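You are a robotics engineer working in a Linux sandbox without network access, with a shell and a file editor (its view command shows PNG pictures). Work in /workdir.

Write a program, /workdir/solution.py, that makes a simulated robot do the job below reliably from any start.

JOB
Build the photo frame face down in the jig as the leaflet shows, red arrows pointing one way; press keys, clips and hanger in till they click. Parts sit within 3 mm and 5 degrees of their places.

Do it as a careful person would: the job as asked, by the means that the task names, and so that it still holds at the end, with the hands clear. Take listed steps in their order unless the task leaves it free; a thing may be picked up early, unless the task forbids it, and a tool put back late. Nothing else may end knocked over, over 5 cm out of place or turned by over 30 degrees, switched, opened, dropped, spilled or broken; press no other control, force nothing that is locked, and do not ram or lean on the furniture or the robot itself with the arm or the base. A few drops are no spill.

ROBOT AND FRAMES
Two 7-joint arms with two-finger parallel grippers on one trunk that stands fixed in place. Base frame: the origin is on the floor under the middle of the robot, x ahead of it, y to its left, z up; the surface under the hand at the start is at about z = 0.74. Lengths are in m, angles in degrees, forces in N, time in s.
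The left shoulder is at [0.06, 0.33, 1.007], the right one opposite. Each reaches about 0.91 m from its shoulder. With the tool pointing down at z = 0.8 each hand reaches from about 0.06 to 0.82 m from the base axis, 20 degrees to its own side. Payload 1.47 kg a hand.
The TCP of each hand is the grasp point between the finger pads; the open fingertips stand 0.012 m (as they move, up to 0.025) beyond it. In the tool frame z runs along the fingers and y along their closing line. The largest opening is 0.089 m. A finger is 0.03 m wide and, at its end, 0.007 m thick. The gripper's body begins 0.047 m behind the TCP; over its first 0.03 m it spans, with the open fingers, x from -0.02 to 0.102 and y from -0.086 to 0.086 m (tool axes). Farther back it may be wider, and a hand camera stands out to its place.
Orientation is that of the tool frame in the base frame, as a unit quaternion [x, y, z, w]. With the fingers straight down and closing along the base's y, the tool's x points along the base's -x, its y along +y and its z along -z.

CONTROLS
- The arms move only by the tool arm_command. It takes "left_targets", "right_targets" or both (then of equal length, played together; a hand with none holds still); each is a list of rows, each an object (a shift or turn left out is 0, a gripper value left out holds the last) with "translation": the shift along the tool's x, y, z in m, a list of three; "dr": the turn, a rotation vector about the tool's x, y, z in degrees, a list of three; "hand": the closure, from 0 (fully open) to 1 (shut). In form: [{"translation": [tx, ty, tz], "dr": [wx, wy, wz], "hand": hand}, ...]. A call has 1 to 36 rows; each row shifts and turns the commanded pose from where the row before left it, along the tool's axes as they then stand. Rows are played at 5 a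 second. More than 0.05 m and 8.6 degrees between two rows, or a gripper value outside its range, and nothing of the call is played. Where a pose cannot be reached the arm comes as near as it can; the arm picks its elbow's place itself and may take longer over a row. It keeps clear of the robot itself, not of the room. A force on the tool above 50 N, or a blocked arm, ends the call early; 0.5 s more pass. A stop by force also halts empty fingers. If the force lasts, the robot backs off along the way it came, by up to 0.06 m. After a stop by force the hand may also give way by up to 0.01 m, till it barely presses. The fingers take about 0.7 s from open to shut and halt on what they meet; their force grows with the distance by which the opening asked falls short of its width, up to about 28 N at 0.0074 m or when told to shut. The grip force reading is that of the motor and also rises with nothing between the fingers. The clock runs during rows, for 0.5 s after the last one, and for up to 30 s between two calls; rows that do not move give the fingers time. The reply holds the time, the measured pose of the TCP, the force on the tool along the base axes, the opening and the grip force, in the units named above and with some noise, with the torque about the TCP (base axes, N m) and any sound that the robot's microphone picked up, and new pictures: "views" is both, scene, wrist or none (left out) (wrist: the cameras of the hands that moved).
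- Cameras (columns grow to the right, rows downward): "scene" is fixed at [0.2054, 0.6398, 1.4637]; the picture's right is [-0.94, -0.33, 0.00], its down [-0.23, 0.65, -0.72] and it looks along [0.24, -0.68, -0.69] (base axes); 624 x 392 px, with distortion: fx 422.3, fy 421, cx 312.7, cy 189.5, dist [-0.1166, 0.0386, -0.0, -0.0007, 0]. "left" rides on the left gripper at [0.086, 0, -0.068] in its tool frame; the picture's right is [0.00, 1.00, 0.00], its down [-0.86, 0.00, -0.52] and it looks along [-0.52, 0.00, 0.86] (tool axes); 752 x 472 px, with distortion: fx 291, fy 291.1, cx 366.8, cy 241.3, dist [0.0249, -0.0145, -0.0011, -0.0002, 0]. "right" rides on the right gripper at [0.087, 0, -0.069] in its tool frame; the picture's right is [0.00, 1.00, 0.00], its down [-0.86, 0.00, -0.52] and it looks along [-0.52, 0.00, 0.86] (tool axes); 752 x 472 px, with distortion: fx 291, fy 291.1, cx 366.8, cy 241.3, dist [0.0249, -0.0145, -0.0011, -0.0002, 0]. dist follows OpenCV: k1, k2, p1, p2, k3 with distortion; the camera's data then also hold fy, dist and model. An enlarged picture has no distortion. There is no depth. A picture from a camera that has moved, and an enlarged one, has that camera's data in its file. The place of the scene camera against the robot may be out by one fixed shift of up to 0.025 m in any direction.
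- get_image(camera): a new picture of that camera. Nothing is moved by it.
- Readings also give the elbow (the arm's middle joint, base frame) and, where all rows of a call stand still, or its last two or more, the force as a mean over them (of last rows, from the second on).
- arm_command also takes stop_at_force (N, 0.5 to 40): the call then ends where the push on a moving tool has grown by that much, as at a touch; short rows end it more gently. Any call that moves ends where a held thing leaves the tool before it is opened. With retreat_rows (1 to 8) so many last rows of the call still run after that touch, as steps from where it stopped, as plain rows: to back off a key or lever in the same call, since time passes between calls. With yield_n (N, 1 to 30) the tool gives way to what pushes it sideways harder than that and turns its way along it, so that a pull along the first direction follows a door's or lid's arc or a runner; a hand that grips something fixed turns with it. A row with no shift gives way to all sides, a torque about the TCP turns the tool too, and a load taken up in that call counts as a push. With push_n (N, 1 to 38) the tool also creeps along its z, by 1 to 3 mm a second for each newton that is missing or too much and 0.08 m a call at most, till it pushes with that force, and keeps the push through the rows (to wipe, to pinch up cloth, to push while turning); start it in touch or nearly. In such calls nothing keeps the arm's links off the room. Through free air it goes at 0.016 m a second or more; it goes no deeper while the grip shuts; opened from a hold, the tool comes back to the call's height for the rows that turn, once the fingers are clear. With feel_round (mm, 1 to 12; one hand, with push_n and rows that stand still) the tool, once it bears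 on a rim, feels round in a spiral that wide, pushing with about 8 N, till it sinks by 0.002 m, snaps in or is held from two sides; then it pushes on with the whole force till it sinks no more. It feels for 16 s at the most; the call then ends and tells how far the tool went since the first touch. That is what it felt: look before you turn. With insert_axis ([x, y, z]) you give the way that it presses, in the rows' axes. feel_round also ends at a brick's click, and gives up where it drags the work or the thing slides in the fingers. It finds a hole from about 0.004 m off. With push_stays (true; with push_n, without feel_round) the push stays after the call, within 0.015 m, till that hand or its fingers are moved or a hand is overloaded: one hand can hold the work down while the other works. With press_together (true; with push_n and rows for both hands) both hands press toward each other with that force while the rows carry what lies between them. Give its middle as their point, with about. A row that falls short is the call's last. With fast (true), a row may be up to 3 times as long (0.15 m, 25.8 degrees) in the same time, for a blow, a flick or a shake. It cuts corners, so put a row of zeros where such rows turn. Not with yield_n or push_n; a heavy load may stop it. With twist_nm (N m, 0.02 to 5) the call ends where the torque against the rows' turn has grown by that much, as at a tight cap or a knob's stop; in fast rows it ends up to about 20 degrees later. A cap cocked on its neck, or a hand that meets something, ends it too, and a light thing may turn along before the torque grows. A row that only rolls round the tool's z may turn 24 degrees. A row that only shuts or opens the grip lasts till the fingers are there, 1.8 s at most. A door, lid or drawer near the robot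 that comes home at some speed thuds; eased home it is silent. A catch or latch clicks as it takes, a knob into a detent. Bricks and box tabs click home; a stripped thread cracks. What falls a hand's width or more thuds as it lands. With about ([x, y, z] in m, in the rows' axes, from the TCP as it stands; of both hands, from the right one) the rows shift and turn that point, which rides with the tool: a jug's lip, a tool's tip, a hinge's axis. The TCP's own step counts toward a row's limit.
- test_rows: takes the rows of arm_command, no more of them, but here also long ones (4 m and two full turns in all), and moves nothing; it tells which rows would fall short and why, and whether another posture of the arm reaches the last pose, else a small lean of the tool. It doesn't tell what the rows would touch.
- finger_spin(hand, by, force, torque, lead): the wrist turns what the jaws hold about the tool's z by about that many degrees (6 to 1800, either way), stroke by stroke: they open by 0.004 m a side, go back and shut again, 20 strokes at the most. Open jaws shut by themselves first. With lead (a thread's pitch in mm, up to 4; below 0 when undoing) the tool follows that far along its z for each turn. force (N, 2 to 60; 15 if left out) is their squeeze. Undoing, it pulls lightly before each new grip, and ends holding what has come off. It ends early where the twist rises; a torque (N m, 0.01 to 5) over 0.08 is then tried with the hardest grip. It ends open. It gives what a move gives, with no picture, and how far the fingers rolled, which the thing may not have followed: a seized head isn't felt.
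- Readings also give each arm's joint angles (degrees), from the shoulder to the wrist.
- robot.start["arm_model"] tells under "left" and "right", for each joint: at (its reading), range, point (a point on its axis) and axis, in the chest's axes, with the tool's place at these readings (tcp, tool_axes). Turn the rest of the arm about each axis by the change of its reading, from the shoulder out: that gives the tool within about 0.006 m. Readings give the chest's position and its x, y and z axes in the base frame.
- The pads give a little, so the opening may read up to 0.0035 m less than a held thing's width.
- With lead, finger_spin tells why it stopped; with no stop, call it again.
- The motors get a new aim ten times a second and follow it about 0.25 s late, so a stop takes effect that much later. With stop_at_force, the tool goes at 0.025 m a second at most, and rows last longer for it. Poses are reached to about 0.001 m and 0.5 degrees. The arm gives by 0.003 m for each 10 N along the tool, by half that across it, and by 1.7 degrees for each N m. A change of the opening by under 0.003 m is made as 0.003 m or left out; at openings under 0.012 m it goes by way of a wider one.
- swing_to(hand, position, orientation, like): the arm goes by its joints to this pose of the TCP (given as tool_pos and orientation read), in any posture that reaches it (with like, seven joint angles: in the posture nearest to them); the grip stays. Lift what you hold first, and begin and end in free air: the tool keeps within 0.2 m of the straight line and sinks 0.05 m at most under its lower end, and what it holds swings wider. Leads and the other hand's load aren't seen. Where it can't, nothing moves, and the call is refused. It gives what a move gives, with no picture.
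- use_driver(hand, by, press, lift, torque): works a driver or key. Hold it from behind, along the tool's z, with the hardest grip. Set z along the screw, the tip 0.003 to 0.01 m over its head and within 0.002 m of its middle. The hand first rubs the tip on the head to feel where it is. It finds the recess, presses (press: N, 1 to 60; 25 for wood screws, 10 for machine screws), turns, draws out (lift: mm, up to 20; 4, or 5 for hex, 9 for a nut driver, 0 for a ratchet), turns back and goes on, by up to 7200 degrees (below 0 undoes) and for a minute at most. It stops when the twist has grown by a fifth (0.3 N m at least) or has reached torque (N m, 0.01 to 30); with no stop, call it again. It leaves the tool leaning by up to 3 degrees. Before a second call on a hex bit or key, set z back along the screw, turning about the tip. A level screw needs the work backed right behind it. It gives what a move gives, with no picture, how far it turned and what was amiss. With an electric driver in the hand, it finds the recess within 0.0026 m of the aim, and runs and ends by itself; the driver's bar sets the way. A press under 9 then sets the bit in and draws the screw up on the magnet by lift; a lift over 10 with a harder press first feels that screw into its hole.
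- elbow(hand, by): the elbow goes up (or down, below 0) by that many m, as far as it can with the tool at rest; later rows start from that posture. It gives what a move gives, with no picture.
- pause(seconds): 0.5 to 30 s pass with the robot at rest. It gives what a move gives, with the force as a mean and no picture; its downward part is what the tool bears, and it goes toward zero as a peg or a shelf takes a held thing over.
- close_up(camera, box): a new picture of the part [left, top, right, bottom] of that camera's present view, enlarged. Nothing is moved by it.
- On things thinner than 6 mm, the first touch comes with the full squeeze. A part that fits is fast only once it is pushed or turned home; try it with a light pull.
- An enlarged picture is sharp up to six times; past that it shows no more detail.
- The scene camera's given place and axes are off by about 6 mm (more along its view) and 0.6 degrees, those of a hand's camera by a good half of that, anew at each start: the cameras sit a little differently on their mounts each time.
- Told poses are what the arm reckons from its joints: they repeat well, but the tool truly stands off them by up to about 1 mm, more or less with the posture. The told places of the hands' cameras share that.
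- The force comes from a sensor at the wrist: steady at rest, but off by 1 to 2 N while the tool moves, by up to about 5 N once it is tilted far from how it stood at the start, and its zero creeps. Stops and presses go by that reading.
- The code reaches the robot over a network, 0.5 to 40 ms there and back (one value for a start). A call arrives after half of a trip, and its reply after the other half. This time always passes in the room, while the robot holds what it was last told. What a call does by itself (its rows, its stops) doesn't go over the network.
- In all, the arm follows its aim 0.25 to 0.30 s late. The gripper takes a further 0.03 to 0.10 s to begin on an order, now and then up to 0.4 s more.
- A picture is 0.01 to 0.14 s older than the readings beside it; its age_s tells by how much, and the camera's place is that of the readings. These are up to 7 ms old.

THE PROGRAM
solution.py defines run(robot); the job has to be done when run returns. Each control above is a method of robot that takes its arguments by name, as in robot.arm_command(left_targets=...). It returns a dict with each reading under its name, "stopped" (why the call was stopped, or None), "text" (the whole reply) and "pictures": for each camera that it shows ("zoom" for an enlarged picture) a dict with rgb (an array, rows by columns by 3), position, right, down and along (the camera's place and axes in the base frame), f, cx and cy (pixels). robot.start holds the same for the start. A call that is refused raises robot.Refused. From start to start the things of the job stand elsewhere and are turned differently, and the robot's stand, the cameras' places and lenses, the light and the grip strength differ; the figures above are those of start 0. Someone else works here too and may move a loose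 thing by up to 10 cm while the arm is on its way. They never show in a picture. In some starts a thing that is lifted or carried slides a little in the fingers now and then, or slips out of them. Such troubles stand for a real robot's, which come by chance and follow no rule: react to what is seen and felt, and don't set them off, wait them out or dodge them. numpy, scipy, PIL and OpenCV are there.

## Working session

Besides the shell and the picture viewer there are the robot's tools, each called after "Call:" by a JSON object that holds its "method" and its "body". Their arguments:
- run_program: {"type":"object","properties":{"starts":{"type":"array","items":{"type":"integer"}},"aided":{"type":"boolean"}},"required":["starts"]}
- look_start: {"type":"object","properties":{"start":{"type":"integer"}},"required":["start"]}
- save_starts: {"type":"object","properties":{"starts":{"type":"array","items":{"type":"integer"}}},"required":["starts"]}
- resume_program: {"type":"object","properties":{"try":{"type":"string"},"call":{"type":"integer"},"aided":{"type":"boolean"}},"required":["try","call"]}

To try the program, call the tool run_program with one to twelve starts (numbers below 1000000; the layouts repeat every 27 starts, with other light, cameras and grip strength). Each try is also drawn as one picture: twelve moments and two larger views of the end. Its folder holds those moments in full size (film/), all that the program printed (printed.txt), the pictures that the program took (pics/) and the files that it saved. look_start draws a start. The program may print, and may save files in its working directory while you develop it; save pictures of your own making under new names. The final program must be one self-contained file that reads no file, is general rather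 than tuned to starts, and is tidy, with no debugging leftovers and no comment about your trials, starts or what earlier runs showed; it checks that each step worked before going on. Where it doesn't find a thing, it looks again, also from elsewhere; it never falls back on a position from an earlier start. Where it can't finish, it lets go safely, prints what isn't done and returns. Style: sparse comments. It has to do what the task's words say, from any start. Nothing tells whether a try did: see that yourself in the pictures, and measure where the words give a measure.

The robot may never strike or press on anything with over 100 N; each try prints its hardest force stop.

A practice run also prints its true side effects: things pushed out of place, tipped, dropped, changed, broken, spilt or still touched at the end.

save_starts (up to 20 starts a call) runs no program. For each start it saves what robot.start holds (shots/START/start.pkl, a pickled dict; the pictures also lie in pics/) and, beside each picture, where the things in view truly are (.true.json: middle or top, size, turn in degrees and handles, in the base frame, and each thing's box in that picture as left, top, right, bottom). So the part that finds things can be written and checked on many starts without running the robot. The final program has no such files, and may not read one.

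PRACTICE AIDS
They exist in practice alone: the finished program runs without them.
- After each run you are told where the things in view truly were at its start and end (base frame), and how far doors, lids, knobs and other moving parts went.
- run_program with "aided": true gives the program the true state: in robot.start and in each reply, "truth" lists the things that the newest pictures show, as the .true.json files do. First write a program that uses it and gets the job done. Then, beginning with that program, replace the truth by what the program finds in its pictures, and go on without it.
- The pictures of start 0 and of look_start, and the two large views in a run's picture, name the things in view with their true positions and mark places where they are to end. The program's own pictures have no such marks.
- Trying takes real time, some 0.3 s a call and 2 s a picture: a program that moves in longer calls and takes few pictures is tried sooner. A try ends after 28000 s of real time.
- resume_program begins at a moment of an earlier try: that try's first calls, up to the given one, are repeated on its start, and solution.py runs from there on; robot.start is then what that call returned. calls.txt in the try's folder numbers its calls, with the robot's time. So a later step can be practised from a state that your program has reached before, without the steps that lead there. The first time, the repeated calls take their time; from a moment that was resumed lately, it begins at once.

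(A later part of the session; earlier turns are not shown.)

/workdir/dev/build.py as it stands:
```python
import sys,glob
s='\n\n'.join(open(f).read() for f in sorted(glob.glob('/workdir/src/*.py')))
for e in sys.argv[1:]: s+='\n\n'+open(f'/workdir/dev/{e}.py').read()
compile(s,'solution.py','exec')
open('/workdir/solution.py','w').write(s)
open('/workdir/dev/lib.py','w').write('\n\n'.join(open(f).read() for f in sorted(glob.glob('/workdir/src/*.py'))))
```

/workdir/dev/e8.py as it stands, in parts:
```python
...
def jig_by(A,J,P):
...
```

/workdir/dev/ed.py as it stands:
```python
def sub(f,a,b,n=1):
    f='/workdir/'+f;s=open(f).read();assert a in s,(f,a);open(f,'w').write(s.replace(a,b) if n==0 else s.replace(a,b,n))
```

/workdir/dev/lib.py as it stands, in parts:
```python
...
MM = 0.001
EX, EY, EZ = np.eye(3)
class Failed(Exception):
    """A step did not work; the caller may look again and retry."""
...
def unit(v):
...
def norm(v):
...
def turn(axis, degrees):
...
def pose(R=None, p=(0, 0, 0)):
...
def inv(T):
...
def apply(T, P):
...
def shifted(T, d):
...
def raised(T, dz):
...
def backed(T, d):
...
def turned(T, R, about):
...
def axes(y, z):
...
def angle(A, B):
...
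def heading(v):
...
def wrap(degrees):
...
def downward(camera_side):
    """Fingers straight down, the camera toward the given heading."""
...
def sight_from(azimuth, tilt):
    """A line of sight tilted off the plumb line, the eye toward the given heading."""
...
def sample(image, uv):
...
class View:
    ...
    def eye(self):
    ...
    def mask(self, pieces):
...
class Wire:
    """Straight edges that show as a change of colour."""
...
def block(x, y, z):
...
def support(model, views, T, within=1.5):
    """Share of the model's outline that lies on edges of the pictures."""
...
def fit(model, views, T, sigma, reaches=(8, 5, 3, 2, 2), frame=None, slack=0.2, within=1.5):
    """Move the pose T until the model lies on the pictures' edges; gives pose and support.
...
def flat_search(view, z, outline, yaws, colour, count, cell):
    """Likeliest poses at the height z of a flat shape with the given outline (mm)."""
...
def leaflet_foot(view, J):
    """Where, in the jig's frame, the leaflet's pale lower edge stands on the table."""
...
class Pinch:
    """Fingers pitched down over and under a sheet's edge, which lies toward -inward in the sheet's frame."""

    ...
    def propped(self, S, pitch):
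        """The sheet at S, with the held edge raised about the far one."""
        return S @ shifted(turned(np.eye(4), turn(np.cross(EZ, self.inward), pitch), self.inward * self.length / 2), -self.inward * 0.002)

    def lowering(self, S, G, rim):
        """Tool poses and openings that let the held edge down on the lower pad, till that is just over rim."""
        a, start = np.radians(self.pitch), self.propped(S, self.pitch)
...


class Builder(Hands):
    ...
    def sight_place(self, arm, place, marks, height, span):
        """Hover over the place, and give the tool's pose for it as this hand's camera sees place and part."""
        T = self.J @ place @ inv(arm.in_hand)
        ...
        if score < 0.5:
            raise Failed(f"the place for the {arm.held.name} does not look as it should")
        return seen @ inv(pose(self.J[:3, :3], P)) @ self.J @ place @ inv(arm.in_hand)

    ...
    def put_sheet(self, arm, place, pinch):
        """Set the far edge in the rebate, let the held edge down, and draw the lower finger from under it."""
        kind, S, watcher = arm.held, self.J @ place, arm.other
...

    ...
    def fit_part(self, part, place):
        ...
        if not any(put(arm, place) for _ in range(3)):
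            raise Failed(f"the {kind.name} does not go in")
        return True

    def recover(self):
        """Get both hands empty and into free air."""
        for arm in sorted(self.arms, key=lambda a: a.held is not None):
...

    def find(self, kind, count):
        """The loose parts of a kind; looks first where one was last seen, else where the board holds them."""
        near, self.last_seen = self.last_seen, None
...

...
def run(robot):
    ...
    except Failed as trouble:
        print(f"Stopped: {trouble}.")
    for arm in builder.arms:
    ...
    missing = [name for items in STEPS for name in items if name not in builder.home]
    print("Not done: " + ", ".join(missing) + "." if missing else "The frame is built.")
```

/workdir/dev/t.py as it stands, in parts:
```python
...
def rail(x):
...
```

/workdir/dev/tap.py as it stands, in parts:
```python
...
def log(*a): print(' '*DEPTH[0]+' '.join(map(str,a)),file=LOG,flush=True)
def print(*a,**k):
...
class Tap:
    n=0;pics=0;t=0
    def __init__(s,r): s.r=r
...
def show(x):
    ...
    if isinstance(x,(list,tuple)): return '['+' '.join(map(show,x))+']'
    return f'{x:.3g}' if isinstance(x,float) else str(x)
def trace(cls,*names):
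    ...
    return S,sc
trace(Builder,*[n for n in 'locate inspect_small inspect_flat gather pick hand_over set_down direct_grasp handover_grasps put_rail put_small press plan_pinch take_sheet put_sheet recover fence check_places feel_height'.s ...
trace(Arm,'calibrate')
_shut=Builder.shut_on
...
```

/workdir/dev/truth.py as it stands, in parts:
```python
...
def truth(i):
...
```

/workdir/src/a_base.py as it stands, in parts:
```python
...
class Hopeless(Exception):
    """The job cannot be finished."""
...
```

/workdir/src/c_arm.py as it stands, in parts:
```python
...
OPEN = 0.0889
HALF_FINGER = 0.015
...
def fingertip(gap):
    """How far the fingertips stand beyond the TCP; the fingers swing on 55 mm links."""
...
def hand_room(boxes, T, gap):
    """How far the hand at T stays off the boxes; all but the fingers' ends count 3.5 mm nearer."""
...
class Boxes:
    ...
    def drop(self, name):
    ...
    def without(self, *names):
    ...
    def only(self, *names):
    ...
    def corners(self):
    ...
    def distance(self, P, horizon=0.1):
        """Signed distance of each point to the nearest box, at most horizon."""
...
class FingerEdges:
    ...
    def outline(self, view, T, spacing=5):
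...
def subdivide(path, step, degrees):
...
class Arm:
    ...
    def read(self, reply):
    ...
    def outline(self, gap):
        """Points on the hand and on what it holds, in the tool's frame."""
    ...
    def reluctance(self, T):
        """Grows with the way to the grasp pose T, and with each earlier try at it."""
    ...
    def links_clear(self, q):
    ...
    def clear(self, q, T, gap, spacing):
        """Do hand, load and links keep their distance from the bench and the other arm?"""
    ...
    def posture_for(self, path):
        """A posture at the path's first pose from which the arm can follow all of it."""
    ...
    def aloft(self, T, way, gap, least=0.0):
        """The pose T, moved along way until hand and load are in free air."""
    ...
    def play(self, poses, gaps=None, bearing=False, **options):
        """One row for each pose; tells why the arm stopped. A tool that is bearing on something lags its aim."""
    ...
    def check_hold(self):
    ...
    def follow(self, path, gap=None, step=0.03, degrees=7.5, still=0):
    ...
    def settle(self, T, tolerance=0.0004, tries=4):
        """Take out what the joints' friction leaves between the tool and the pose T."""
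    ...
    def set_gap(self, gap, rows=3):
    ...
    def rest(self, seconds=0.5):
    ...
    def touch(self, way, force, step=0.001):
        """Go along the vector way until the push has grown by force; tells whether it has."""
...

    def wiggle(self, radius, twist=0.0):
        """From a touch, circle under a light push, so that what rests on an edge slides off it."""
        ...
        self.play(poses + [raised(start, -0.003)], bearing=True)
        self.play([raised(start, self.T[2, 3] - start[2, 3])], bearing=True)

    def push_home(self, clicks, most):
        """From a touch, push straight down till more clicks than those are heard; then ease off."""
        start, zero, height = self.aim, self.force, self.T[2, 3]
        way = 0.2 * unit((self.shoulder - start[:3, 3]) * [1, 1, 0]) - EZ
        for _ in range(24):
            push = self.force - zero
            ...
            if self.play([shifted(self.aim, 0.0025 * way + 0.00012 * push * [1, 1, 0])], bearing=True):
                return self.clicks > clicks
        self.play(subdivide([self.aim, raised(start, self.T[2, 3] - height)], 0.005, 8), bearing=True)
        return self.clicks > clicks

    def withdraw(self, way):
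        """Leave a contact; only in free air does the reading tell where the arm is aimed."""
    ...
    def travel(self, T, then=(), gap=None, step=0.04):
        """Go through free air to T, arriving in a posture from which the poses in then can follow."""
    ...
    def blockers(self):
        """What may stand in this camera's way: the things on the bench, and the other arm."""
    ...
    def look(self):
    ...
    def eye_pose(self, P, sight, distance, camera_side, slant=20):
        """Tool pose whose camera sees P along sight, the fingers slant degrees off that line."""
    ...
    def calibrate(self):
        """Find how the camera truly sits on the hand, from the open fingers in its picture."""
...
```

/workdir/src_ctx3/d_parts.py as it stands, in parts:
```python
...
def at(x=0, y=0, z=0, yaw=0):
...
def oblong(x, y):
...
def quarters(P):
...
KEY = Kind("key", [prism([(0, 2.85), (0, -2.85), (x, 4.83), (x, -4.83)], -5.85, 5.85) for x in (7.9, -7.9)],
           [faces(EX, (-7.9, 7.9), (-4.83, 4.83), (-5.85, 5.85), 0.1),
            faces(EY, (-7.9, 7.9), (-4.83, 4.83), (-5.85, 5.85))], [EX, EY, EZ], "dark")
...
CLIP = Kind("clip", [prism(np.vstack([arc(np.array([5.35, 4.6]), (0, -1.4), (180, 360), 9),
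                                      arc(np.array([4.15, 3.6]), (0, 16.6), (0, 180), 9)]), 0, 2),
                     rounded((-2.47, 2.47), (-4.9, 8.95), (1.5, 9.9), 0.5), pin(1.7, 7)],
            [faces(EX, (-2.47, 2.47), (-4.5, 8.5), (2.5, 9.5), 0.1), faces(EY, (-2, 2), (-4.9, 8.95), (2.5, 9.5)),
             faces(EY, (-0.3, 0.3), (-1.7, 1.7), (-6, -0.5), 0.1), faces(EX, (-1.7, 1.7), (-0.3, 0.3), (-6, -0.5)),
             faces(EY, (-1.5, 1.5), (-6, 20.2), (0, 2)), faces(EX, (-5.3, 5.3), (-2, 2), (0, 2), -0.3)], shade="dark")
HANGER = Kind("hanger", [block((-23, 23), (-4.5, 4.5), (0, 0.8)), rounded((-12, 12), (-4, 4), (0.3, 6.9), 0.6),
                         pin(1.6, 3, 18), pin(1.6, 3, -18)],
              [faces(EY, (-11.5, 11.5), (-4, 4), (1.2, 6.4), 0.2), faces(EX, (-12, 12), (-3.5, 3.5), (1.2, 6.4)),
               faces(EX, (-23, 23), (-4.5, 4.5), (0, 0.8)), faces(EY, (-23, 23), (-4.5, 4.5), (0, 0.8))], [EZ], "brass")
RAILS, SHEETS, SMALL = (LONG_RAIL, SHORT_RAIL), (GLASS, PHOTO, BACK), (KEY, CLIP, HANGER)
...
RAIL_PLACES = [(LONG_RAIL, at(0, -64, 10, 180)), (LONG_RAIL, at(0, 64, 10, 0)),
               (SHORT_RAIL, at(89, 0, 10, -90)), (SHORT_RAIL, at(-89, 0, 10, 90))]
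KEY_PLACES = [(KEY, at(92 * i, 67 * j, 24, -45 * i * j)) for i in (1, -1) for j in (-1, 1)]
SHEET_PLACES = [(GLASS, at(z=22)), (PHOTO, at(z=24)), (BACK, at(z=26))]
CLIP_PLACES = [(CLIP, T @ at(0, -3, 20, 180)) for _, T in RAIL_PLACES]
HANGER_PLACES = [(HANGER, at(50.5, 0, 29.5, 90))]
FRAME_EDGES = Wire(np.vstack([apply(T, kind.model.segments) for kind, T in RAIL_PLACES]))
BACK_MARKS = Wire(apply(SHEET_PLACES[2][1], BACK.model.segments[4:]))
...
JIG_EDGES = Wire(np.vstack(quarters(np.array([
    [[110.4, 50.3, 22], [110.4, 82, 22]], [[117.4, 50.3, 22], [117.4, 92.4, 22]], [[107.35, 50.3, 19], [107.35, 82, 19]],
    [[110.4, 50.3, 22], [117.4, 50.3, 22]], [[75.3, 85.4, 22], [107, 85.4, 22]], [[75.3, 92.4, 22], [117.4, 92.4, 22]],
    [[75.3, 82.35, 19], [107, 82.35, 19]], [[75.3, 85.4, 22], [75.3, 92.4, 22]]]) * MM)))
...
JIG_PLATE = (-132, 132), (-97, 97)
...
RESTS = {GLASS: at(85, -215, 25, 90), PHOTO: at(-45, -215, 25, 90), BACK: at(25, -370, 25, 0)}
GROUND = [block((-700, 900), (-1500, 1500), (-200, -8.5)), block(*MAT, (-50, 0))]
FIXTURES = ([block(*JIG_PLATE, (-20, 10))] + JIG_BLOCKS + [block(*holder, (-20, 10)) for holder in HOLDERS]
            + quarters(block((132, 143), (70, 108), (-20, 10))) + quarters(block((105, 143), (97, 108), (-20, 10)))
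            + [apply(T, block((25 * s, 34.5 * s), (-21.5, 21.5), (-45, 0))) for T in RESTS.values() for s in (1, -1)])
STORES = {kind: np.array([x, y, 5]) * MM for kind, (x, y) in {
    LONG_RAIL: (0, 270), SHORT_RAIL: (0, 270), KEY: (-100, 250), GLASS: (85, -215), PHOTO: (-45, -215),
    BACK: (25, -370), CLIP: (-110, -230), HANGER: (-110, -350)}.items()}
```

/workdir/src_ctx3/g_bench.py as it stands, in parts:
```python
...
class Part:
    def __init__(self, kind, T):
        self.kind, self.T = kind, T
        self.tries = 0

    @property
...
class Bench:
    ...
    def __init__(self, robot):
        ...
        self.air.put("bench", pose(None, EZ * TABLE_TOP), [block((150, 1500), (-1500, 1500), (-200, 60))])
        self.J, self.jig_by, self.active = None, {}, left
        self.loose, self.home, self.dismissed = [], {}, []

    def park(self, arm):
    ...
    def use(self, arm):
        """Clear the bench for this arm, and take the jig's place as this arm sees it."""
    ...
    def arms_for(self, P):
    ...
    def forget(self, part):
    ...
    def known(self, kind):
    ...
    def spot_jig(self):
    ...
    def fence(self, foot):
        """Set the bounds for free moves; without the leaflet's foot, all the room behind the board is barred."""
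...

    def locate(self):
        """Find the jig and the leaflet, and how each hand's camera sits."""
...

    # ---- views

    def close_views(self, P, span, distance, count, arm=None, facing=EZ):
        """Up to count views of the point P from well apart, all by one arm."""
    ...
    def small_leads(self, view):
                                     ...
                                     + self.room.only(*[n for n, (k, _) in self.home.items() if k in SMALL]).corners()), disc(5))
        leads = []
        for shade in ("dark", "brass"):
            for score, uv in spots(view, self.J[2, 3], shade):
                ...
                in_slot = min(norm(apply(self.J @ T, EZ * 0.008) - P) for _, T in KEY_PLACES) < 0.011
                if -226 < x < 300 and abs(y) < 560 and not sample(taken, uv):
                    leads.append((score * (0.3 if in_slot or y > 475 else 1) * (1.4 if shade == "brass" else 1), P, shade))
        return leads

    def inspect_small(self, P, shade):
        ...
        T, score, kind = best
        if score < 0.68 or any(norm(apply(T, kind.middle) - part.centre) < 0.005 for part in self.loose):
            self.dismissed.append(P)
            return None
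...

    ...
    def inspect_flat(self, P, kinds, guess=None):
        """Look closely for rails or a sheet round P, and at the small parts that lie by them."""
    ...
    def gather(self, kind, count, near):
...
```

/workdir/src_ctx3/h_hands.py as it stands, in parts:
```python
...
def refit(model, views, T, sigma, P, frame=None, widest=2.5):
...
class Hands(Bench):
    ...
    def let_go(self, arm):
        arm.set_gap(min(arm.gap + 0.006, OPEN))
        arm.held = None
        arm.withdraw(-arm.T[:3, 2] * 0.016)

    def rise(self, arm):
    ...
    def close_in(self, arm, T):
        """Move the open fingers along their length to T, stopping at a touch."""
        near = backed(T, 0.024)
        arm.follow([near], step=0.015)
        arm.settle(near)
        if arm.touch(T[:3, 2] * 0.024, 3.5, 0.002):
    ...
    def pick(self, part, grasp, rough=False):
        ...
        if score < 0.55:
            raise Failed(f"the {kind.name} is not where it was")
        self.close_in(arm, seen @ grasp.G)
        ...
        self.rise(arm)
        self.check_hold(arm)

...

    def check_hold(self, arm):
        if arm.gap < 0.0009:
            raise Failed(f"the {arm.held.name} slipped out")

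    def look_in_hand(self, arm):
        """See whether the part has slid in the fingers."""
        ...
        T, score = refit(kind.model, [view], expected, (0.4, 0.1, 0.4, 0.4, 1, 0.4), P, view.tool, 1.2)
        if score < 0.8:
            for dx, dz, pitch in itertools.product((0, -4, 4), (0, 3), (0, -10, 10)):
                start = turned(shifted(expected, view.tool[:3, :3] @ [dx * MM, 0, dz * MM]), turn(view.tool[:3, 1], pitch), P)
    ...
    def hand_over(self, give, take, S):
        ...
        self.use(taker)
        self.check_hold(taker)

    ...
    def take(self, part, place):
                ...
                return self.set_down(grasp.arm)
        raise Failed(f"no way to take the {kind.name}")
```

```bash
cd /workdir && python3 - <<'E'
import sys;sys.path.insert(0,'dev')
from ed import sub
f='src/c_arm.py'
sub(f,'''        self.play([raised(start, self.T[2, 3] - start[2, 3])], bearing=True)
''','''        self.ease()
''')
sub(f,'''    def wiggle(self''','''    def ease(self):
        """Take the load off the tool by aiming it where it is."""
        if norm(self.T[:3, 3] - self.aim[:3, 3]) > 0.0008:
            self.play(subdivide([self.aim, pose(self.aim[:3, :3], self.T[:3, 3])], 0.005, 8), bearing=True)

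    def wiggle(self''')
sub(f,'''        start, zero, height = self.aim, self.force, self.T[2, 3]
        way = 0.2 * unit((self.shoulder - start[:3, 3]) * [1, 1, 0]) - EZ
''','''        zero, way = self.force, 0.2 * unit((self.shoulder - self.T[:3, 3]) * [1, 1, 0]) - EZ
''')
sub(f,'''                return self.clicks > clicks
        self.play(subdivide([self.aim, raised(start, self.T[2, 3] - height)], 0.005, 8), bearing=True)
''','''                break
        self.ease()
''')

f='src/g_bench.py'
sub(f,'''        self.tries = 0
''','''        self.tries = 0
''')
s=open(f).read()
a=s.index('    def locate(self');b=s.index('    # ---- views')
s=s[:a]+'''    def calibrate(self, arm):
        for side in (60, 120, 0, 150):
            arm.travel(pose(downward(-arm.side * side), apply(self.J, [-0.03, 0, 0.075])), gap=OPEN)
            arm.rest(1)
            if arm.calibrate():
                return
        raise Failed(f"the {arm.name} camera does not see its fingers")

    def locate(self):
        """Find the jig and the leaflet with each hand's camera."""
        self.J = self.spot_jig()
        self.jig_by.clear()
        self.fence(None)
        for arm in self.arms[::-1]:
            self.use(arm)
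            if arm.true_mount is arm.mount:
                self.calibrate(arm)
            views = []
            for x, tilt, azimuth in ((0.05, 12, 180), (-0.01, 35, 180 - arm.side * 50)):
                arm.travel(arm.eye_pose(apply(self.J, EX * x), sight_from(azimuth, tilt), 0.3, azimuth + 180, 10), gap=OPEN)
                arm.rest()
                views.append(arm.look())
                views[-1].blockers.drop("fixtures")
            T = flat_search(views[0], self.J[2, 3] + 0.01, oblong(*JIG_PLATE), heading(self.J[:, 0]) + np.arange(-4, 5), warmth, 1, 0.002)[0]
            self.J, score = fit(JIG_EDGES, views, raised(T, -0.01), (3, 3, 3, 0.05, 0.05, 1), (3, 3, 2, 2, 2), within=1)
            if score < 0.6:
                raise Failed("the jig's corners are not to be seen")
            self.jig_by[arm] = self.J
            self.fence(leaflet_foot(views[0], self.J))
        self.located = True

'''+s[b:]
open(f,'w').write(s)
sub(f,'''        self.J, self.jig_by, self.active = None, {}, left
''','''        self.J, self.jig_by, self.located, self.active = None, {}, False, left
''')
sub(f,'''                if -226 < x < 300 and abs(y) < 560 and not sample(taken, uv):
                    leads.append((score * (0.3 if in_slot or y > 475 else 1) * (1.4 if shade == "brass" else 1), P, shade))
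''','''                if -228 < x < 300 and abs(y) < 560 and not sample(taken, uv):
                    doubtful = in_slot or x < -221 or y > 475 or sample(bars, uv)
                    leads.append((score * (0.3 if doubtful else 1) * (1.4 if shade == "brass" else 1), P, shade))
''')
sub(f,'''        leads = []
        for shade''','''        bars, leads = view.mask([apply(self.J, P) for P in BARS]), []
        for shade''')
sub(f,'''        if score < 0.68 or any(norm(apply(T, kind.middle) - part.centre) < 0.005 for part in self.loose):
''','''        if score < 0.68 or np.mean(self.room.distance(apply(T, kind.skin)) < -0.0025) > 0.15 or any(
                norm(apply(T, kind.middle) - part.centre) < 0.005 for part in self.loose):
''')
f='src/d_parts.py'
sub(f,'''quarters(block((105, 143), (97, 108), (-20, 10)))
            + [apply(T, block((25 * s, 34.5 * s), (-21.5, 21.5), (-45, 0))) for T in RESTS.values() for s in (1, -1)])''','''quarters(block((105, 143), (97, 108), (-20, 10))) + BARS)''')
sub(f,'''FIXTURES = (''','''BARS = [apply(T, block((25 * s, 34.5 * s), (-21.5, 21.5), (-27, 0))) for T in RESTS.values() for s in (1, -1)]
FIXTURES = (''')

f='src/h_hands.py'
sub(f,'''    def check_hold(self, arm):
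        if arm.gap < 0.0009:
            raise Failed(f"the {arm.held.name} slipped out")

''','')
sub(f,'self.check_hold(arm)','arm.check_hold()',0)
sub(f,'self.check_hold(taker)','taker.check_hold()',0)
sub(f,'''        arm.set_gap(min(arm.gap + 0.006, OPEN))
        arm.held = None
''','''        arm.held = None
        arm.set_gap(min(arm.gap + 0.006, OPEN))
''')
sub(f,'''        near = backed(T, 0.024)
''','''        near = backed(T, 0.024)
        arm.tried.append(T)
''')
sub(f,'''        if score < 0.8:
            for dx''','''        if score < 0.75:
            for dx''')
E
cat > src/i_build.py <<'E'
# ---------------------------------------------------------------- building the frame

ENTRY = {KEY: 0.012, CLIP: 0.007, HANGER: 0.003}
PINCH_DEPTH = 0.011
RIM = 0.03


class Pinch:
    """Fingers pitched down over and under a sheet's edge, which lies toward -inward in the sheet's frame."""

    def __init__(self, kind, inward, along, pitch, flip):
        self.inward, self.pitch, self.flip, self.thickness = inward, pitch, flip, kind.size[2]
        self.length = abs(inward @ kind.size)
        self.edge = -inward * self.length / 2 + np.cross(EZ, inward) * along
        a = np.radians(pitch)
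        self.opening = 0.002 + (self.thickness + 0.002 + PINCH_DEPTH * np.sin(a)) / np.cos(a)
        self.open = self.tool(pitch, self.opening, 0.002)
        self.shut = self.tool(0, self.thickness, 0)

    def tool(self, pitch, gap, play):
        R = turn(np.cross(EZ, self.inward), pitch)
        ahead, up = R @ self.inward, R @ EZ
        return pose(axes(self.flip * up, ahead), self.edge + up * (gap / 2 - play) - ahead * (fingertip(gap) - PINCH_DEPTH))

    def propped(self, S, pitch):
        """The sheet at S, with the held edge raised about the far one."""
        return S @ shifted(turned(np.eye(4), turn(np.cross(EZ, self.inward), pitch), self.inward * self.length / 2), -self.inward * 0.002)

    def lowering(self, S, G, rim):
        """Tool poses and openings that let the held edge down on the lower pad, till that is just over rim."""
        a, start = np.radians(self.pitch), self.propped(S, self.pitch)
        depth = fingertip(self.thickness) - apply(inv(G), self.edge)[2]
        last = np.degrees(np.arcsin((rim + 0.001 - S[2, 3] + depth * np.sin(a) + 0.007 * np.cos(a)) / self.length))
        poses, gaps = [], []
        for pitch in np.linspace(self.pitch, last, 24):
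            bend = np.radians(self.pitch - pitch)
            gaps.append(depth * np.tan(bend) + self.thickness / np.cos(bend) + 0.004)
            way = apply(self.propped(S, pitch), self.edge) - apply(start, self.edge) + start[:3, 2] * (gaps[-1] - self.thickness) / 2
            poses.append(backed(shifted(start @ G, way), fingertip(gaps[-1]) - fingertip(self.thickness)))
        return poses, gaps


class Builder(Hands):
    """pending, once a part has been let go at its place, is what is left to do to get it home."""

    def __init__(self, robot):
        super().__init__(robot)
        self.last_seen = self.pending = None

    def jig_in(self, views, marks, J, P):
        """The jig's pose, about J, as the marks round the point P show it in the views; and their support."""
        about = pose(J[:3, :3], P)
        sigma = (1, 1, 0.5, 0.05, 0.05, 0.6 if marks is BACK_MARKS else 0.2)
        seen, score = refit(Wire(marks.segments - apply(inv(J), P)), views, about, sigma, P)
        return seen @ inv(about) @ J, score

    def sight_place(self, arm, place, marks, height, span):
        """Hover over the place, and give the tool's pose for it as this hand's camera sees place and part."""
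        T = self.J @ place @ inv(arm.in_hand)
        P = apply(self.J, [*place[:2, 3], RIM])
        views = self.two_views(arm, arm.aloft(T, EZ, arm.gap, height), [T], None, P, span)
        for view in views:
            view.blockers = view.blockers.only("own", "held", *[n for n, (k, _) in self.home.items() if marks is JIG_EDGES or k is CLIP])
        J, score = self.jig_in(views, marks, self.J, P)
        self.look_in_hand(arm)
        if score < 0.5:
            self.located = False
            raise Failed(f"the place for the {arm.held.name} does not look as it should")
        return J @ place @ inv(arm.in_hand)

    # ---- rails

    def put_rail(self, arm, place):
        """Come down a little outside the mitres of the neighbours, then between the jig's corners."""
        T = self.sight_place(arm, place, JIG_EDGES, 0.04, 0.4)
        outward = (self.J @ place)[:3, 1]
        above = shifted(T, EZ * 0.024 + outward * 0.002)
        arm.follow([above], step=0.012)
        arm.settle(above)
        for way in (-EZ * 0.011, -EZ * 0.002 - outward * 0.0021, -EZ * 0.016):
            if arm.touch(way, 5):
                break
        for radius in (0.0012, 0.0018, 0.0024):
            if 0.002 < arm.T[2, 3] - T[2, 3] < 0.022:
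                arm.ease()
                arm.wiggle(radius)
                arm.touch(raised(T, -0.005)[:3, 3] - arm.aim[:3, 3], 6)
        arm.ease()
        arm.check_hold()
        seated = arm.T[2, 3] - T[2, 3] < 0.0025
        if seated:
            self.pending = lambda: True
            self.let_go(arm)
        else:
            arm.withdraw(EZ * 0.02)
        self.rise(arm)
        return seated

    # ---- keys, clips and hanger

    def put_small(self, arm, place):
        kind, clicks = arm.held, arm.clicks
        entry = ENTRY[kind]
        T = self.sight_place(arm, place, BACK_MARKS if kind is HANGER else FRAME_EDGES, entry + 0.02, 0.06)
        arm.follow([raised(T, entry + 0.004)], step=0.01)
        arm.settle(raised(T, entry + 0.004), 0.0003)
        arm.touch(-EZ * (entry + 0.009), 3, 0.0007)

        def entered():
            return arm.clicks > clicks or arm.T[2, 3] - T[2, 3] < max(entry - 0.003, entry / 2)
        if not entered() and arm.T[2, 3] - T[2, 3] < entry + 0.0025:
            arm.play([arm.aim] * 2, push_n=9, feel_round=3.5, insert_axis=(-arm.aim[2, :3]).tolist())
        if not entered():
            arm.withdraw(EZ * 0.012)
            self.rise(arm)
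            return False
        if kind is not KEY:
            arm.push_home(clicks, 36)
        top = apply(T @ arm.in_hand, EZ * kind.solid.points[:, 2].max())
        self.pending = functools.partial(self.press, arm, kind, pose(T[:3, :3], top), clicks)
        self.let_go(arm)
        self.rise(arm)
        return True

    def press(self, arm, kind, tips, clicks):
        """Press with the shut fingertips till the part clicks; leaning fingers press with their lower edge."""
        low_side = -np.sign(tips[2, 0]) * (abs(tips[2, 0]) > 0.03)
        T = tips @ pose(None, [-low_side * (HALF_FINGER - 0.0005), 0, -fingertip(0)])
        for most in (36, 41):
            if arm.clicks == clicks:
                self.use(arm)
                arm.travel(arm.aloft(T, EZ, 0), [T], 0)
                arm.follow([raised(T, 0.014)], 0, still=2)
                arm.settle(raised(T, 0.014), 0.0007)
                arm.touch(-EZ * 0.02, 3)
                arm.push_home(clicks, most)
                arm.withdraw(EZ * 0.016)
                self.rise(arm)
        return arm.clicks > clicks

    # ---- glass, photo and back

    def plan_pinch(self, part, place):
        kind, others, options = part.kind, self.room.without(part), []
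        for inward, flip, along in itertools.product((EX, -EX, EY, -EY), (1, -1), (0, 0.018, -0.018)):
            for pitch in (40, 48, 56, 62):
                pinch = Pinch(kind, inward, along, pitch, flip)
                T = part.T @ pinch.open
                room = min(hand_room(others, backed(T, d), pinch.opening) for d in (0, 0.01, 0.02))
                for arm, twin in itertools.product(self.arms, kind.twins) if room > 0.0012 else ():
                    lowering, gaps = pinch.lowering(self.J @ place @ twin, pinch.shut, self.J[2, 3] + RIM)
                    postures = [arm.posture_for([T, backed(T, 0.06), raised(T, pinch.length)]),
                                arm.posture_for([lowering[-1], raised(lowering[0], 0.04)])]
                    if hand_room(others, lowering[-1], gaps[-1]) > 0 and all(q is not None and arm.links_clear(q) for q in postures):
                        cost = sum(map(arm.strain, postures)) + arm.reluctance(T) + 0.03 * pitch + 10 * abs(along)
                        options.append((cost - 200 * min(room, 0.003), arm, pinch, place @ twin))
                if room > 0.003:
                    break
        if not options:
            raise Failed(f"no way to take the {kind.name}")
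        return min(options, key=lambda option: option[0])[1:]

    def take_sheet(self, arm, part, pinch):
        kind, T = part.kind, part.T @ pinch.open
        self.use(arm)
        self.forget(part)
        self.last_seen = part.centre
        hover = arm.aloft(T, -T[:3, 2], pinch.opening, 0.05)
        views = self.two_views(arm, hover, [T, raised(T, pinch.length)], pinch.opening, apply(part.T, pinch.edge), 0.25)
        seen, score = refit(kind.model, views, part.T, (1.5, 1.5, 0.5, 0.2, 0.2, 0.5), part.centre)
        if score < 0.6:
            raise Failed(f"the {kind.name} is not where it was")
        self.close_in(arm, seen @ pinch.open)
        arm.set_gap(0, 4)
        arm.held, arm.in_hand = kind, inv(pinch.shut)
        arm.check_hold()
        arm.follow([arm.aloft(arm.aim, EZ, pinch.thickness)], step=0.006)
        arm.check_hold()

    def watch_sheet(self, arm):
        """Let the other hand's camera measure how the held sheet hangs over the frame."""
        kind, watcher = arm.held, arm.other
        J = self.jig_by[watcher]
        expected = J @ inv(self.J) @ arm.T @ arm.in_hand
        views = self.close_views(expected[:3, 3] - EZ * 0.03, 0.27, 0.32, 2, watcher, expected[:3, 2])
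        self.park(watcher)
        arm.check_hold()
        if views:
            seen, score = max((refit(kind.model, views, turned(expected, turn(expected[:3, 2], swing), arm.T[:3, 3]),
                                     (4, 4, 1.5, 1, 1, 4), expected[:3, 3], expected, 5) for swing in (0, 8, -8)), key=lambda f: f[1])
            for view in views:
                view.blockers = view.blockers.only("own", "hand", "links").put("sheet", seen, kind.boxes)
            frame, frame_score = self.jig_in(views, FRAME_EDGES, J, apply(J, EZ * RIM))
            if score > 0.6:
                arm.in_hand = inv(arm.T) @ self.J @ inv(J) @ seen
                return self.J @ inv(J) @ frame if frame_score > 0.6 else self.J
        return self.J

    def put_sheet(self, arm, place, pinch):
        """Set the far edge in the rebate, let the held edge down, and draw the lower finger from under it."""
        kind, S, rim = arm.held, self.J @ place, self.J[2, 3] + RIM
        hover = arm.aloft(pinch.propped(S, pinch.pitch) @ inv(arm.in_hand), EZ, arm.gap)
        arm.travel(hover, pinch.lowering(S, pinch.shut, rim)[0][::23], step=0.025)
        arm.rest()
        S, G = self.watch_sheet(arm) @ place, inv(arm.in_hand)
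        inward = S[:3, :3] @ pinch.inward
        for side in (0, 1.2, -1.2, 2.4, -2.4):
            trial = shifted(S, (np.cross(EZ, inward) * side - inward * abs(side) / 2) * MM)
            T = pinch.propped(trial, pinch.pitch) @ G
            arm.follow([raised(T, 0.012)], step=0.012)
            arm.settle(raised(T, 0.012))
            arm.touch(-EZ * 0.016, 1.5, 0.0006)
            arm.check_hold()
            if arm.T[2, 3] - T[2, 3] < (rim - S[2, 3]) / 2:
                break
        else:
            self.rise(arm)
            return False
        arm.held, self.pending = None, functools.partial(self.seat_sheet, kind, place)
        arm.play(*pinch.lowering(trial, G, rim))
        arm.follow([shifted(arm.aim, -inward * 0.015)], step=0.001)
        arm.follow([backed(raised(arm.aim, 0.02), 0.02)])
        self.rise(arm)
        return True

    def feel_down(self, arm, S):
        """Set the spread fingertips down on whatever lies at S, in line with its x; gives the height of that."""
        side = min(heading(S[:, 1]), heading(-S[:, 1]), key=lambda a: abs(wrap(a - heading(S[:3, 3] - arm.shoulder))))
        T = pose(downward(side), [*S[:2, 3], self.J[2, 3] + RIM + fingertip(0.06)])
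        arm.travel(arm.aloft(T, EZ, 0.06), [T], 0.06)
        arm.follow([raised(T, 0.01)], 0.06, still=2)
        arm.touch(-EZ * 0.024, 2, 0.0008)
        return arm.T[2, 3] - fingertip(arm.gap)

    def seat_sheet(self, kind, place):
        """Feel whether the sheet lies flat in the rebate, and slide it in if it rides on a rail."""
        for _ in range(4):
            arm = self.arms_for(self.J[:3, 3])[0]
            self.use(arm)
            heights = []
            for y in (arm.side * 70, 0):
                heights.append(self.feel_down(arm, self.J @ at(y=y)))
                self.rise(arm)
            S = self.J @ place
            if abs(heights[1] - heights[0] + RIM - place[2, 3] - kind.size[2]) < 0.0012:
                return True
            self.inspect_flat(apply(S, kind.middle), (kind,))
            if not self.known(kind):
                return False
            part = self.known(kind)[0]
            seen = min((part.T @ twin for twin in kind.twins), key=lambda T: angle(T, S))
            if norm(seen[:2, 3] - S[:2, 3]) > 0.03 or angle(seen, S) > 20:
                return False
            self.forget(part)
            self.use(arm)
            self.feel_down(arm, seen)
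            way = np.r_[S[:2, 3] - seen[:2, 3], -0.004]
            goal = shifted(turned(arm.aim, turn(EZ, heading(S[:, 0]) - heading(seen[:, 0])), seen[:3, 3]), way)
            arm.play(subdivide([arm.aim, raised(arm.aim, -0.003), goal], 0.0015, 1), bearing=True)
            arm.ease()
            arm.wiggle(0.002, 1)
            self.rise(arm)
        raise Hopeless(f"the {kind.name} does not lie flat in the frame")

    # ---- the leaflet's steps

    def fit_part(self, part, place):
        """One attempt to bring the part to its place."""
        kind = part.kind
        if kind in SHEETS:
            arm, pinch, place = self.plan_pinch(part, place)
            self.take_sheet(arm, part, pinch)
            put = functools.partial(self.put_sheet, pinch=pinch)
        else:
            arm, put = self.take(part, place), self.put_rail if kind in RAILS else self.put_small
            if arm is None:
                return
        self.last_seen = apply(self.J @ place, kind.middle)
        if not any(put(arm, place) for _ in range(3)):
            raise Failed(f"the {kind.name} does not go in")

    def recover(self):
        """Get both hands empty and into free air."""
        for arm in sorted(self.arms, key=lambda a: a.held is not None):
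            if arm.held is not None and arm.gap < 0.0009:
                self.last_seen = np.r_[apply(arm.T @ arm.in_hand, arm.held.middle)[:2], self.J[2, 3] + 0.005]
                arm.held = None
            if self.air.distance(apply(arm.T, arm.outline(arm.gap))).min() < 0.005:
                if arm.held is None:
                    self.let_go(arm)
                self.rise(arm)
            if arm.held is not None:
                self.set_down(arm)

    def find(self, kind, count):
        """The loose parts of a kind; looks first where one was last seen, else where the board holds them."""
        near, self.last_seen = self.last_seen, None
        for sheet in SHEETS[SHEETS.index(kind):] if kind in SHEETS else ():
            if not self.known(sheet):
                self.inspect_flat(apply(self.J @ RESTS[sheet], sheet.middle), (sheet,), self.J @ RESTS[sheet])
                self.gather(sheet, 1, apply(self.J, STORES[sheet]) if near is None else near)
        self.gather(kind, count, apply(self.J, STORES[kind]) if near is None else near)
        if not self.known(kind):
            raise Hopeless(f"no {kind.name} is to be seen")
        return self.known(kind)

    def misplaced(self, items):
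        """Those of the parts that a look at the frame does not find in their places."""
        P = apply(self.J, EZ * RIM)
        views = self.close_views(P, 0.21, 0.3, 2)
        if not views:
            raise Failed("the frame cannot be looked at")
        J, _ = self.jig_in(views, JIG_EDGES, self.J, P)
        wrong = []
        for name, (kind, place) in items.items():
            S = J @ place
            seen, score = refit(kind.model, views, S, (2, 2, 1, 1, 1, 3), S[:3, 3], S)
            if score < 0.6 or norm(seen[:3, 3] - S[:3, 3]) > 0.0025 or angle(seen, S) > 4.5:
                wrong.append(name)
        return wrong

    def advance(self, items):
        """Do the next thing for one step of the leaflet; tells whether the step is done."""
        self.recover()
        if not self.located:
            self.locate()
        missing = [name for name in items if name not in self.home]
        if not missing:
            wrong = self.misplaced(items) if items is STEPS[0] else []
            for name in wrong:
                self.last_seen = (self.J @ self.home.pop(name)[1])[:3, 3]
                self.room.drop(name)
            return not wrong
        kind, place = items[missing[0]]
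        if self.pending is None:
            parts = self.find(kind, sum(items[name][0] is kind for name in missing))
            part = min(parts, key=lambda p: (p.tries, norm(p.centre - (self.J @ place)[:3, 3])))
            part.tries += 1
            self.fit_part(part, place)
        if self.pending is not None:
            is_home, self.pending = self.pending(), None
            if not is_home:
                raise Failed(f"the {kind.name} is not home")
            self.home[missing[0]], self.last_seen = (kind, place), None
        return False

    def step(self, items):
        for _ in range(8 + 4 * len(items)):
            try:
                if self.advance(items):
                    return
            except Failed as trouble:
                print(f"Looking again: {trouble}.")
        raise Hopeless("too many attempts failed")

    def build(self):
        for items in STEPS:
            self.step(items)
        for name in self.misplaced({name: item for name, item in self.home.items() if item[0] in (*RAILS, CLIP, HANGER)}):
            del self.home[name]

    def stand_clear(self):
        for action in (self.recover, *[functools.partial(self.park, arm) for arm in self.arms]):
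            try:
                action()
            except Failed as trouble:
                print(f"While standing clear: {trouble}.")


def numbered(places):
    return {kind.name + (f" {i + 1}" if len(places) > 1 else ""): (kind, T) for i, (kind, T) in enumerate(places)}


STEPS = [numbered(places) for places in (RAIL_PLACES, KEY_PLACES, *[[p] for p in SHEET_PLACES], CLIP_PLACES, HANGER_PLACES)]


def run(robot):
    builder = Builder(robot)
    try:
        builder.build()
    except (Failed, Hopeless) as trouble:
        print(f"Stopped: {trouble}.")
    builder.stand_clear()
    missing = [name for items in STEPS for name in items if name not in builder.home]
    print("Not done: " + ", ".join(missing) + "." if missing else "The frame is built.")
E
python3 - <<'E'
import sys;sys.path.insert(0,'/workdir/dev')
from ed import sub
f='dev/tap.py'
sub(f,"recover fence check_places feel_height","seat_sheet feel_down misplaced")
sub(f,"trace(Arm,'calibrate')","trace(Arm,'calibrate','wiggle')\n_ph=Arm.push_home\ndef push_home(self,*a):\n    Tap.push=[];p=self.T[:3,3];r=_ph(self,*a);l=max(Tap.push,key=lambda f:f[2],default=None);Tap.push=None;log('push',r,l,(self.T[:3,3]-p)*1000,self.force);return r\nArm.push_home=push_home")
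sub(f,"n=0;pics=0;t=0","n=0;pics=0;t=0;push=None")
sub(f,"            x={q:","            if Tap.push is not None: Tap.push.append(o[h+'_wrist_force'])\n            x={q:")
sub(f,"return f'{x:.3g}'","return f'{x:.4g}'")
E
python3 dev/build.py tap && python3 -m pyflakes dev/lib.py 2>&1 | head
```

```text
python3.13: No module named pyflakes
```

```bash
cd /workdir && python3 - <<'E'
import sys;sys.path.insert(0,'/workdir/dev')
from ed import sub
sub('src/i_build.py','''            self.home[missing[0]], self.last_seen = (kind, place), None
''','''            self.home[missing[0]], self.last_seen = (kind, place), None
            self.room.put(missing[0], self.J @ place, kind.boxes)
''')
from truth import truth
print([(i,[round(t['centre'][0]*1000+45) for t in truth(i) if 'mounted' in t['name']],[round(t['centre'][1]*1000+215) for t in truth(i) if 'mounted' in t['name']]) for i in range(27)])
E
cat > dev/lint.py <<'E'
import ast,builtins,re,symtable
s=open('/workdir/dev/lib.py').read();t=symtable.symtable(s,'lib','exec');G={x.get_name() for x in t.get_symbols() if x.is_assigned() or x.is_imported() or x.is_namespace()}|set(dir(builtins))
def walk(t):
    for x in t.get_symbols():
        if x.is_global() and x.get_name() not in G: print('undefined',x.get_name(),t.get_name())
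        if t.get_type()=='function' and x.is_local() and not x.is_referenced() and x.get_name() not in('_','self','.0') and not any(x.get_name() in [y.get_name() for y in c.get_symbols()] for c in t.get_children()): print('unused local',x.get_name(),t.get_name())
    for c in t.get_children(): walk(c)
walk(t)
for n in ast.walk(ast.parse(s)):
    if isinstance(n,(ast.FunctionDef,ast.ClassDef)) and len(re.findall(r'\b'+n.name+r'\b',s))<2: print('unused',n.name)
for n in G-set(dir(builtins)):
    if len(re.findall(r'\b'+n+r'\b',s))<2: print('unused',n)
A={m for m in re.findall(r'\b(?:self|arm|giver|taker|builder)\.(\w+)',s)}
D={n.name for n in ast.walk(ast.parse(s)) if isinstance(n,ast.FunctionDef)}|{n.attr for n in ast.walk(ast.parse(s)) if isinstance(n,ast.Attribute) and isinstance(n.ctx,ast.Store)}|{n.id for n in ast.walk(ast.parse(s)) if isinstance(n,ast.Name) and isinstance(n.ctx,ast.Store) and n.id.isupper()}
print('no attr',A-D,'| lines',s.count('\n'),'longest',max(map(len,s.split('\n'))))
E
python3 dev/build.py tap && python3 dev/lint.py
```

```text
[(0, [545], [-82]), (1, [495], [-32]), (2, [445], [-82]), (3, [595], [-32]), (4, [645], [18]), (5, [595], [68]), (6, [445], [-132]), (7, [645], [18]), (8, [445], [-132]), (9, [595], [-82]), (10, [495], [-82]), (11, [495], [-32]), (12, [495], [-32]), (13, [645], [18]), (14, [545], [-32]), (15, [445], [-32]), (16, [595], [-32]), (17, [445], [-32]), (18, [495], [-32]), (19, [645], [18]), (20, [395], [-32]), (21, [495], [-32]), (22, [645], [18]), (23, [445], [-82]), (24, [445], [-132]), (25, [545], [-82]), (26, [545], [-82])]
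unused local T placed
unused local low prism
unused local high prism
unused local view find_edges
unused local line find_edges
unused local side find_edges
unused local step skin
unused local step _hand_skin
unused local T put
unused local names without
unused local signs corners
unused local out strain
unused local i settle
unused local twist wiggle
unused local top routes
unused local lift routes
unused local inward routes
unused local level swing
unused local inward swing
unused local P vantage
unused local radius rounded
unused local spans rounded
unused local P quarters
unused local thick best_grasp
unused local points best_grasp
unused local T rough_grips
unused local points rough_grips
unused local size flat_search
unused local view leaflet_foot
unused local J leaflet_foot
unused local line leaflet_foot
unused local end spots
unused local robot __init__
unused local kind known
unused local toward close_views
unused local view reaches
unused local P reaches
unused local margin direct_grasp
unused local others direct_grasp
unused local goal direct_grasp
unused local kind press
unused run
unused run
no attr set() | lines 2198 longest 144
```

```bash
cd /workdir && sed -i "/unused local/d" dev/lint.py && python3 - <<'E'
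import sys;sys.path.insert(0,'/workdir/dev')
from ed import sub
sub('src/i_build.py','self.press, arm, kind, pose','self.press, arm, pose')
sub('src/i_build.py','def press(self, arm, kind, tips','def press(self, arm, tips')
E
python3 dev/build.py tap
```

```text
(no output)
```

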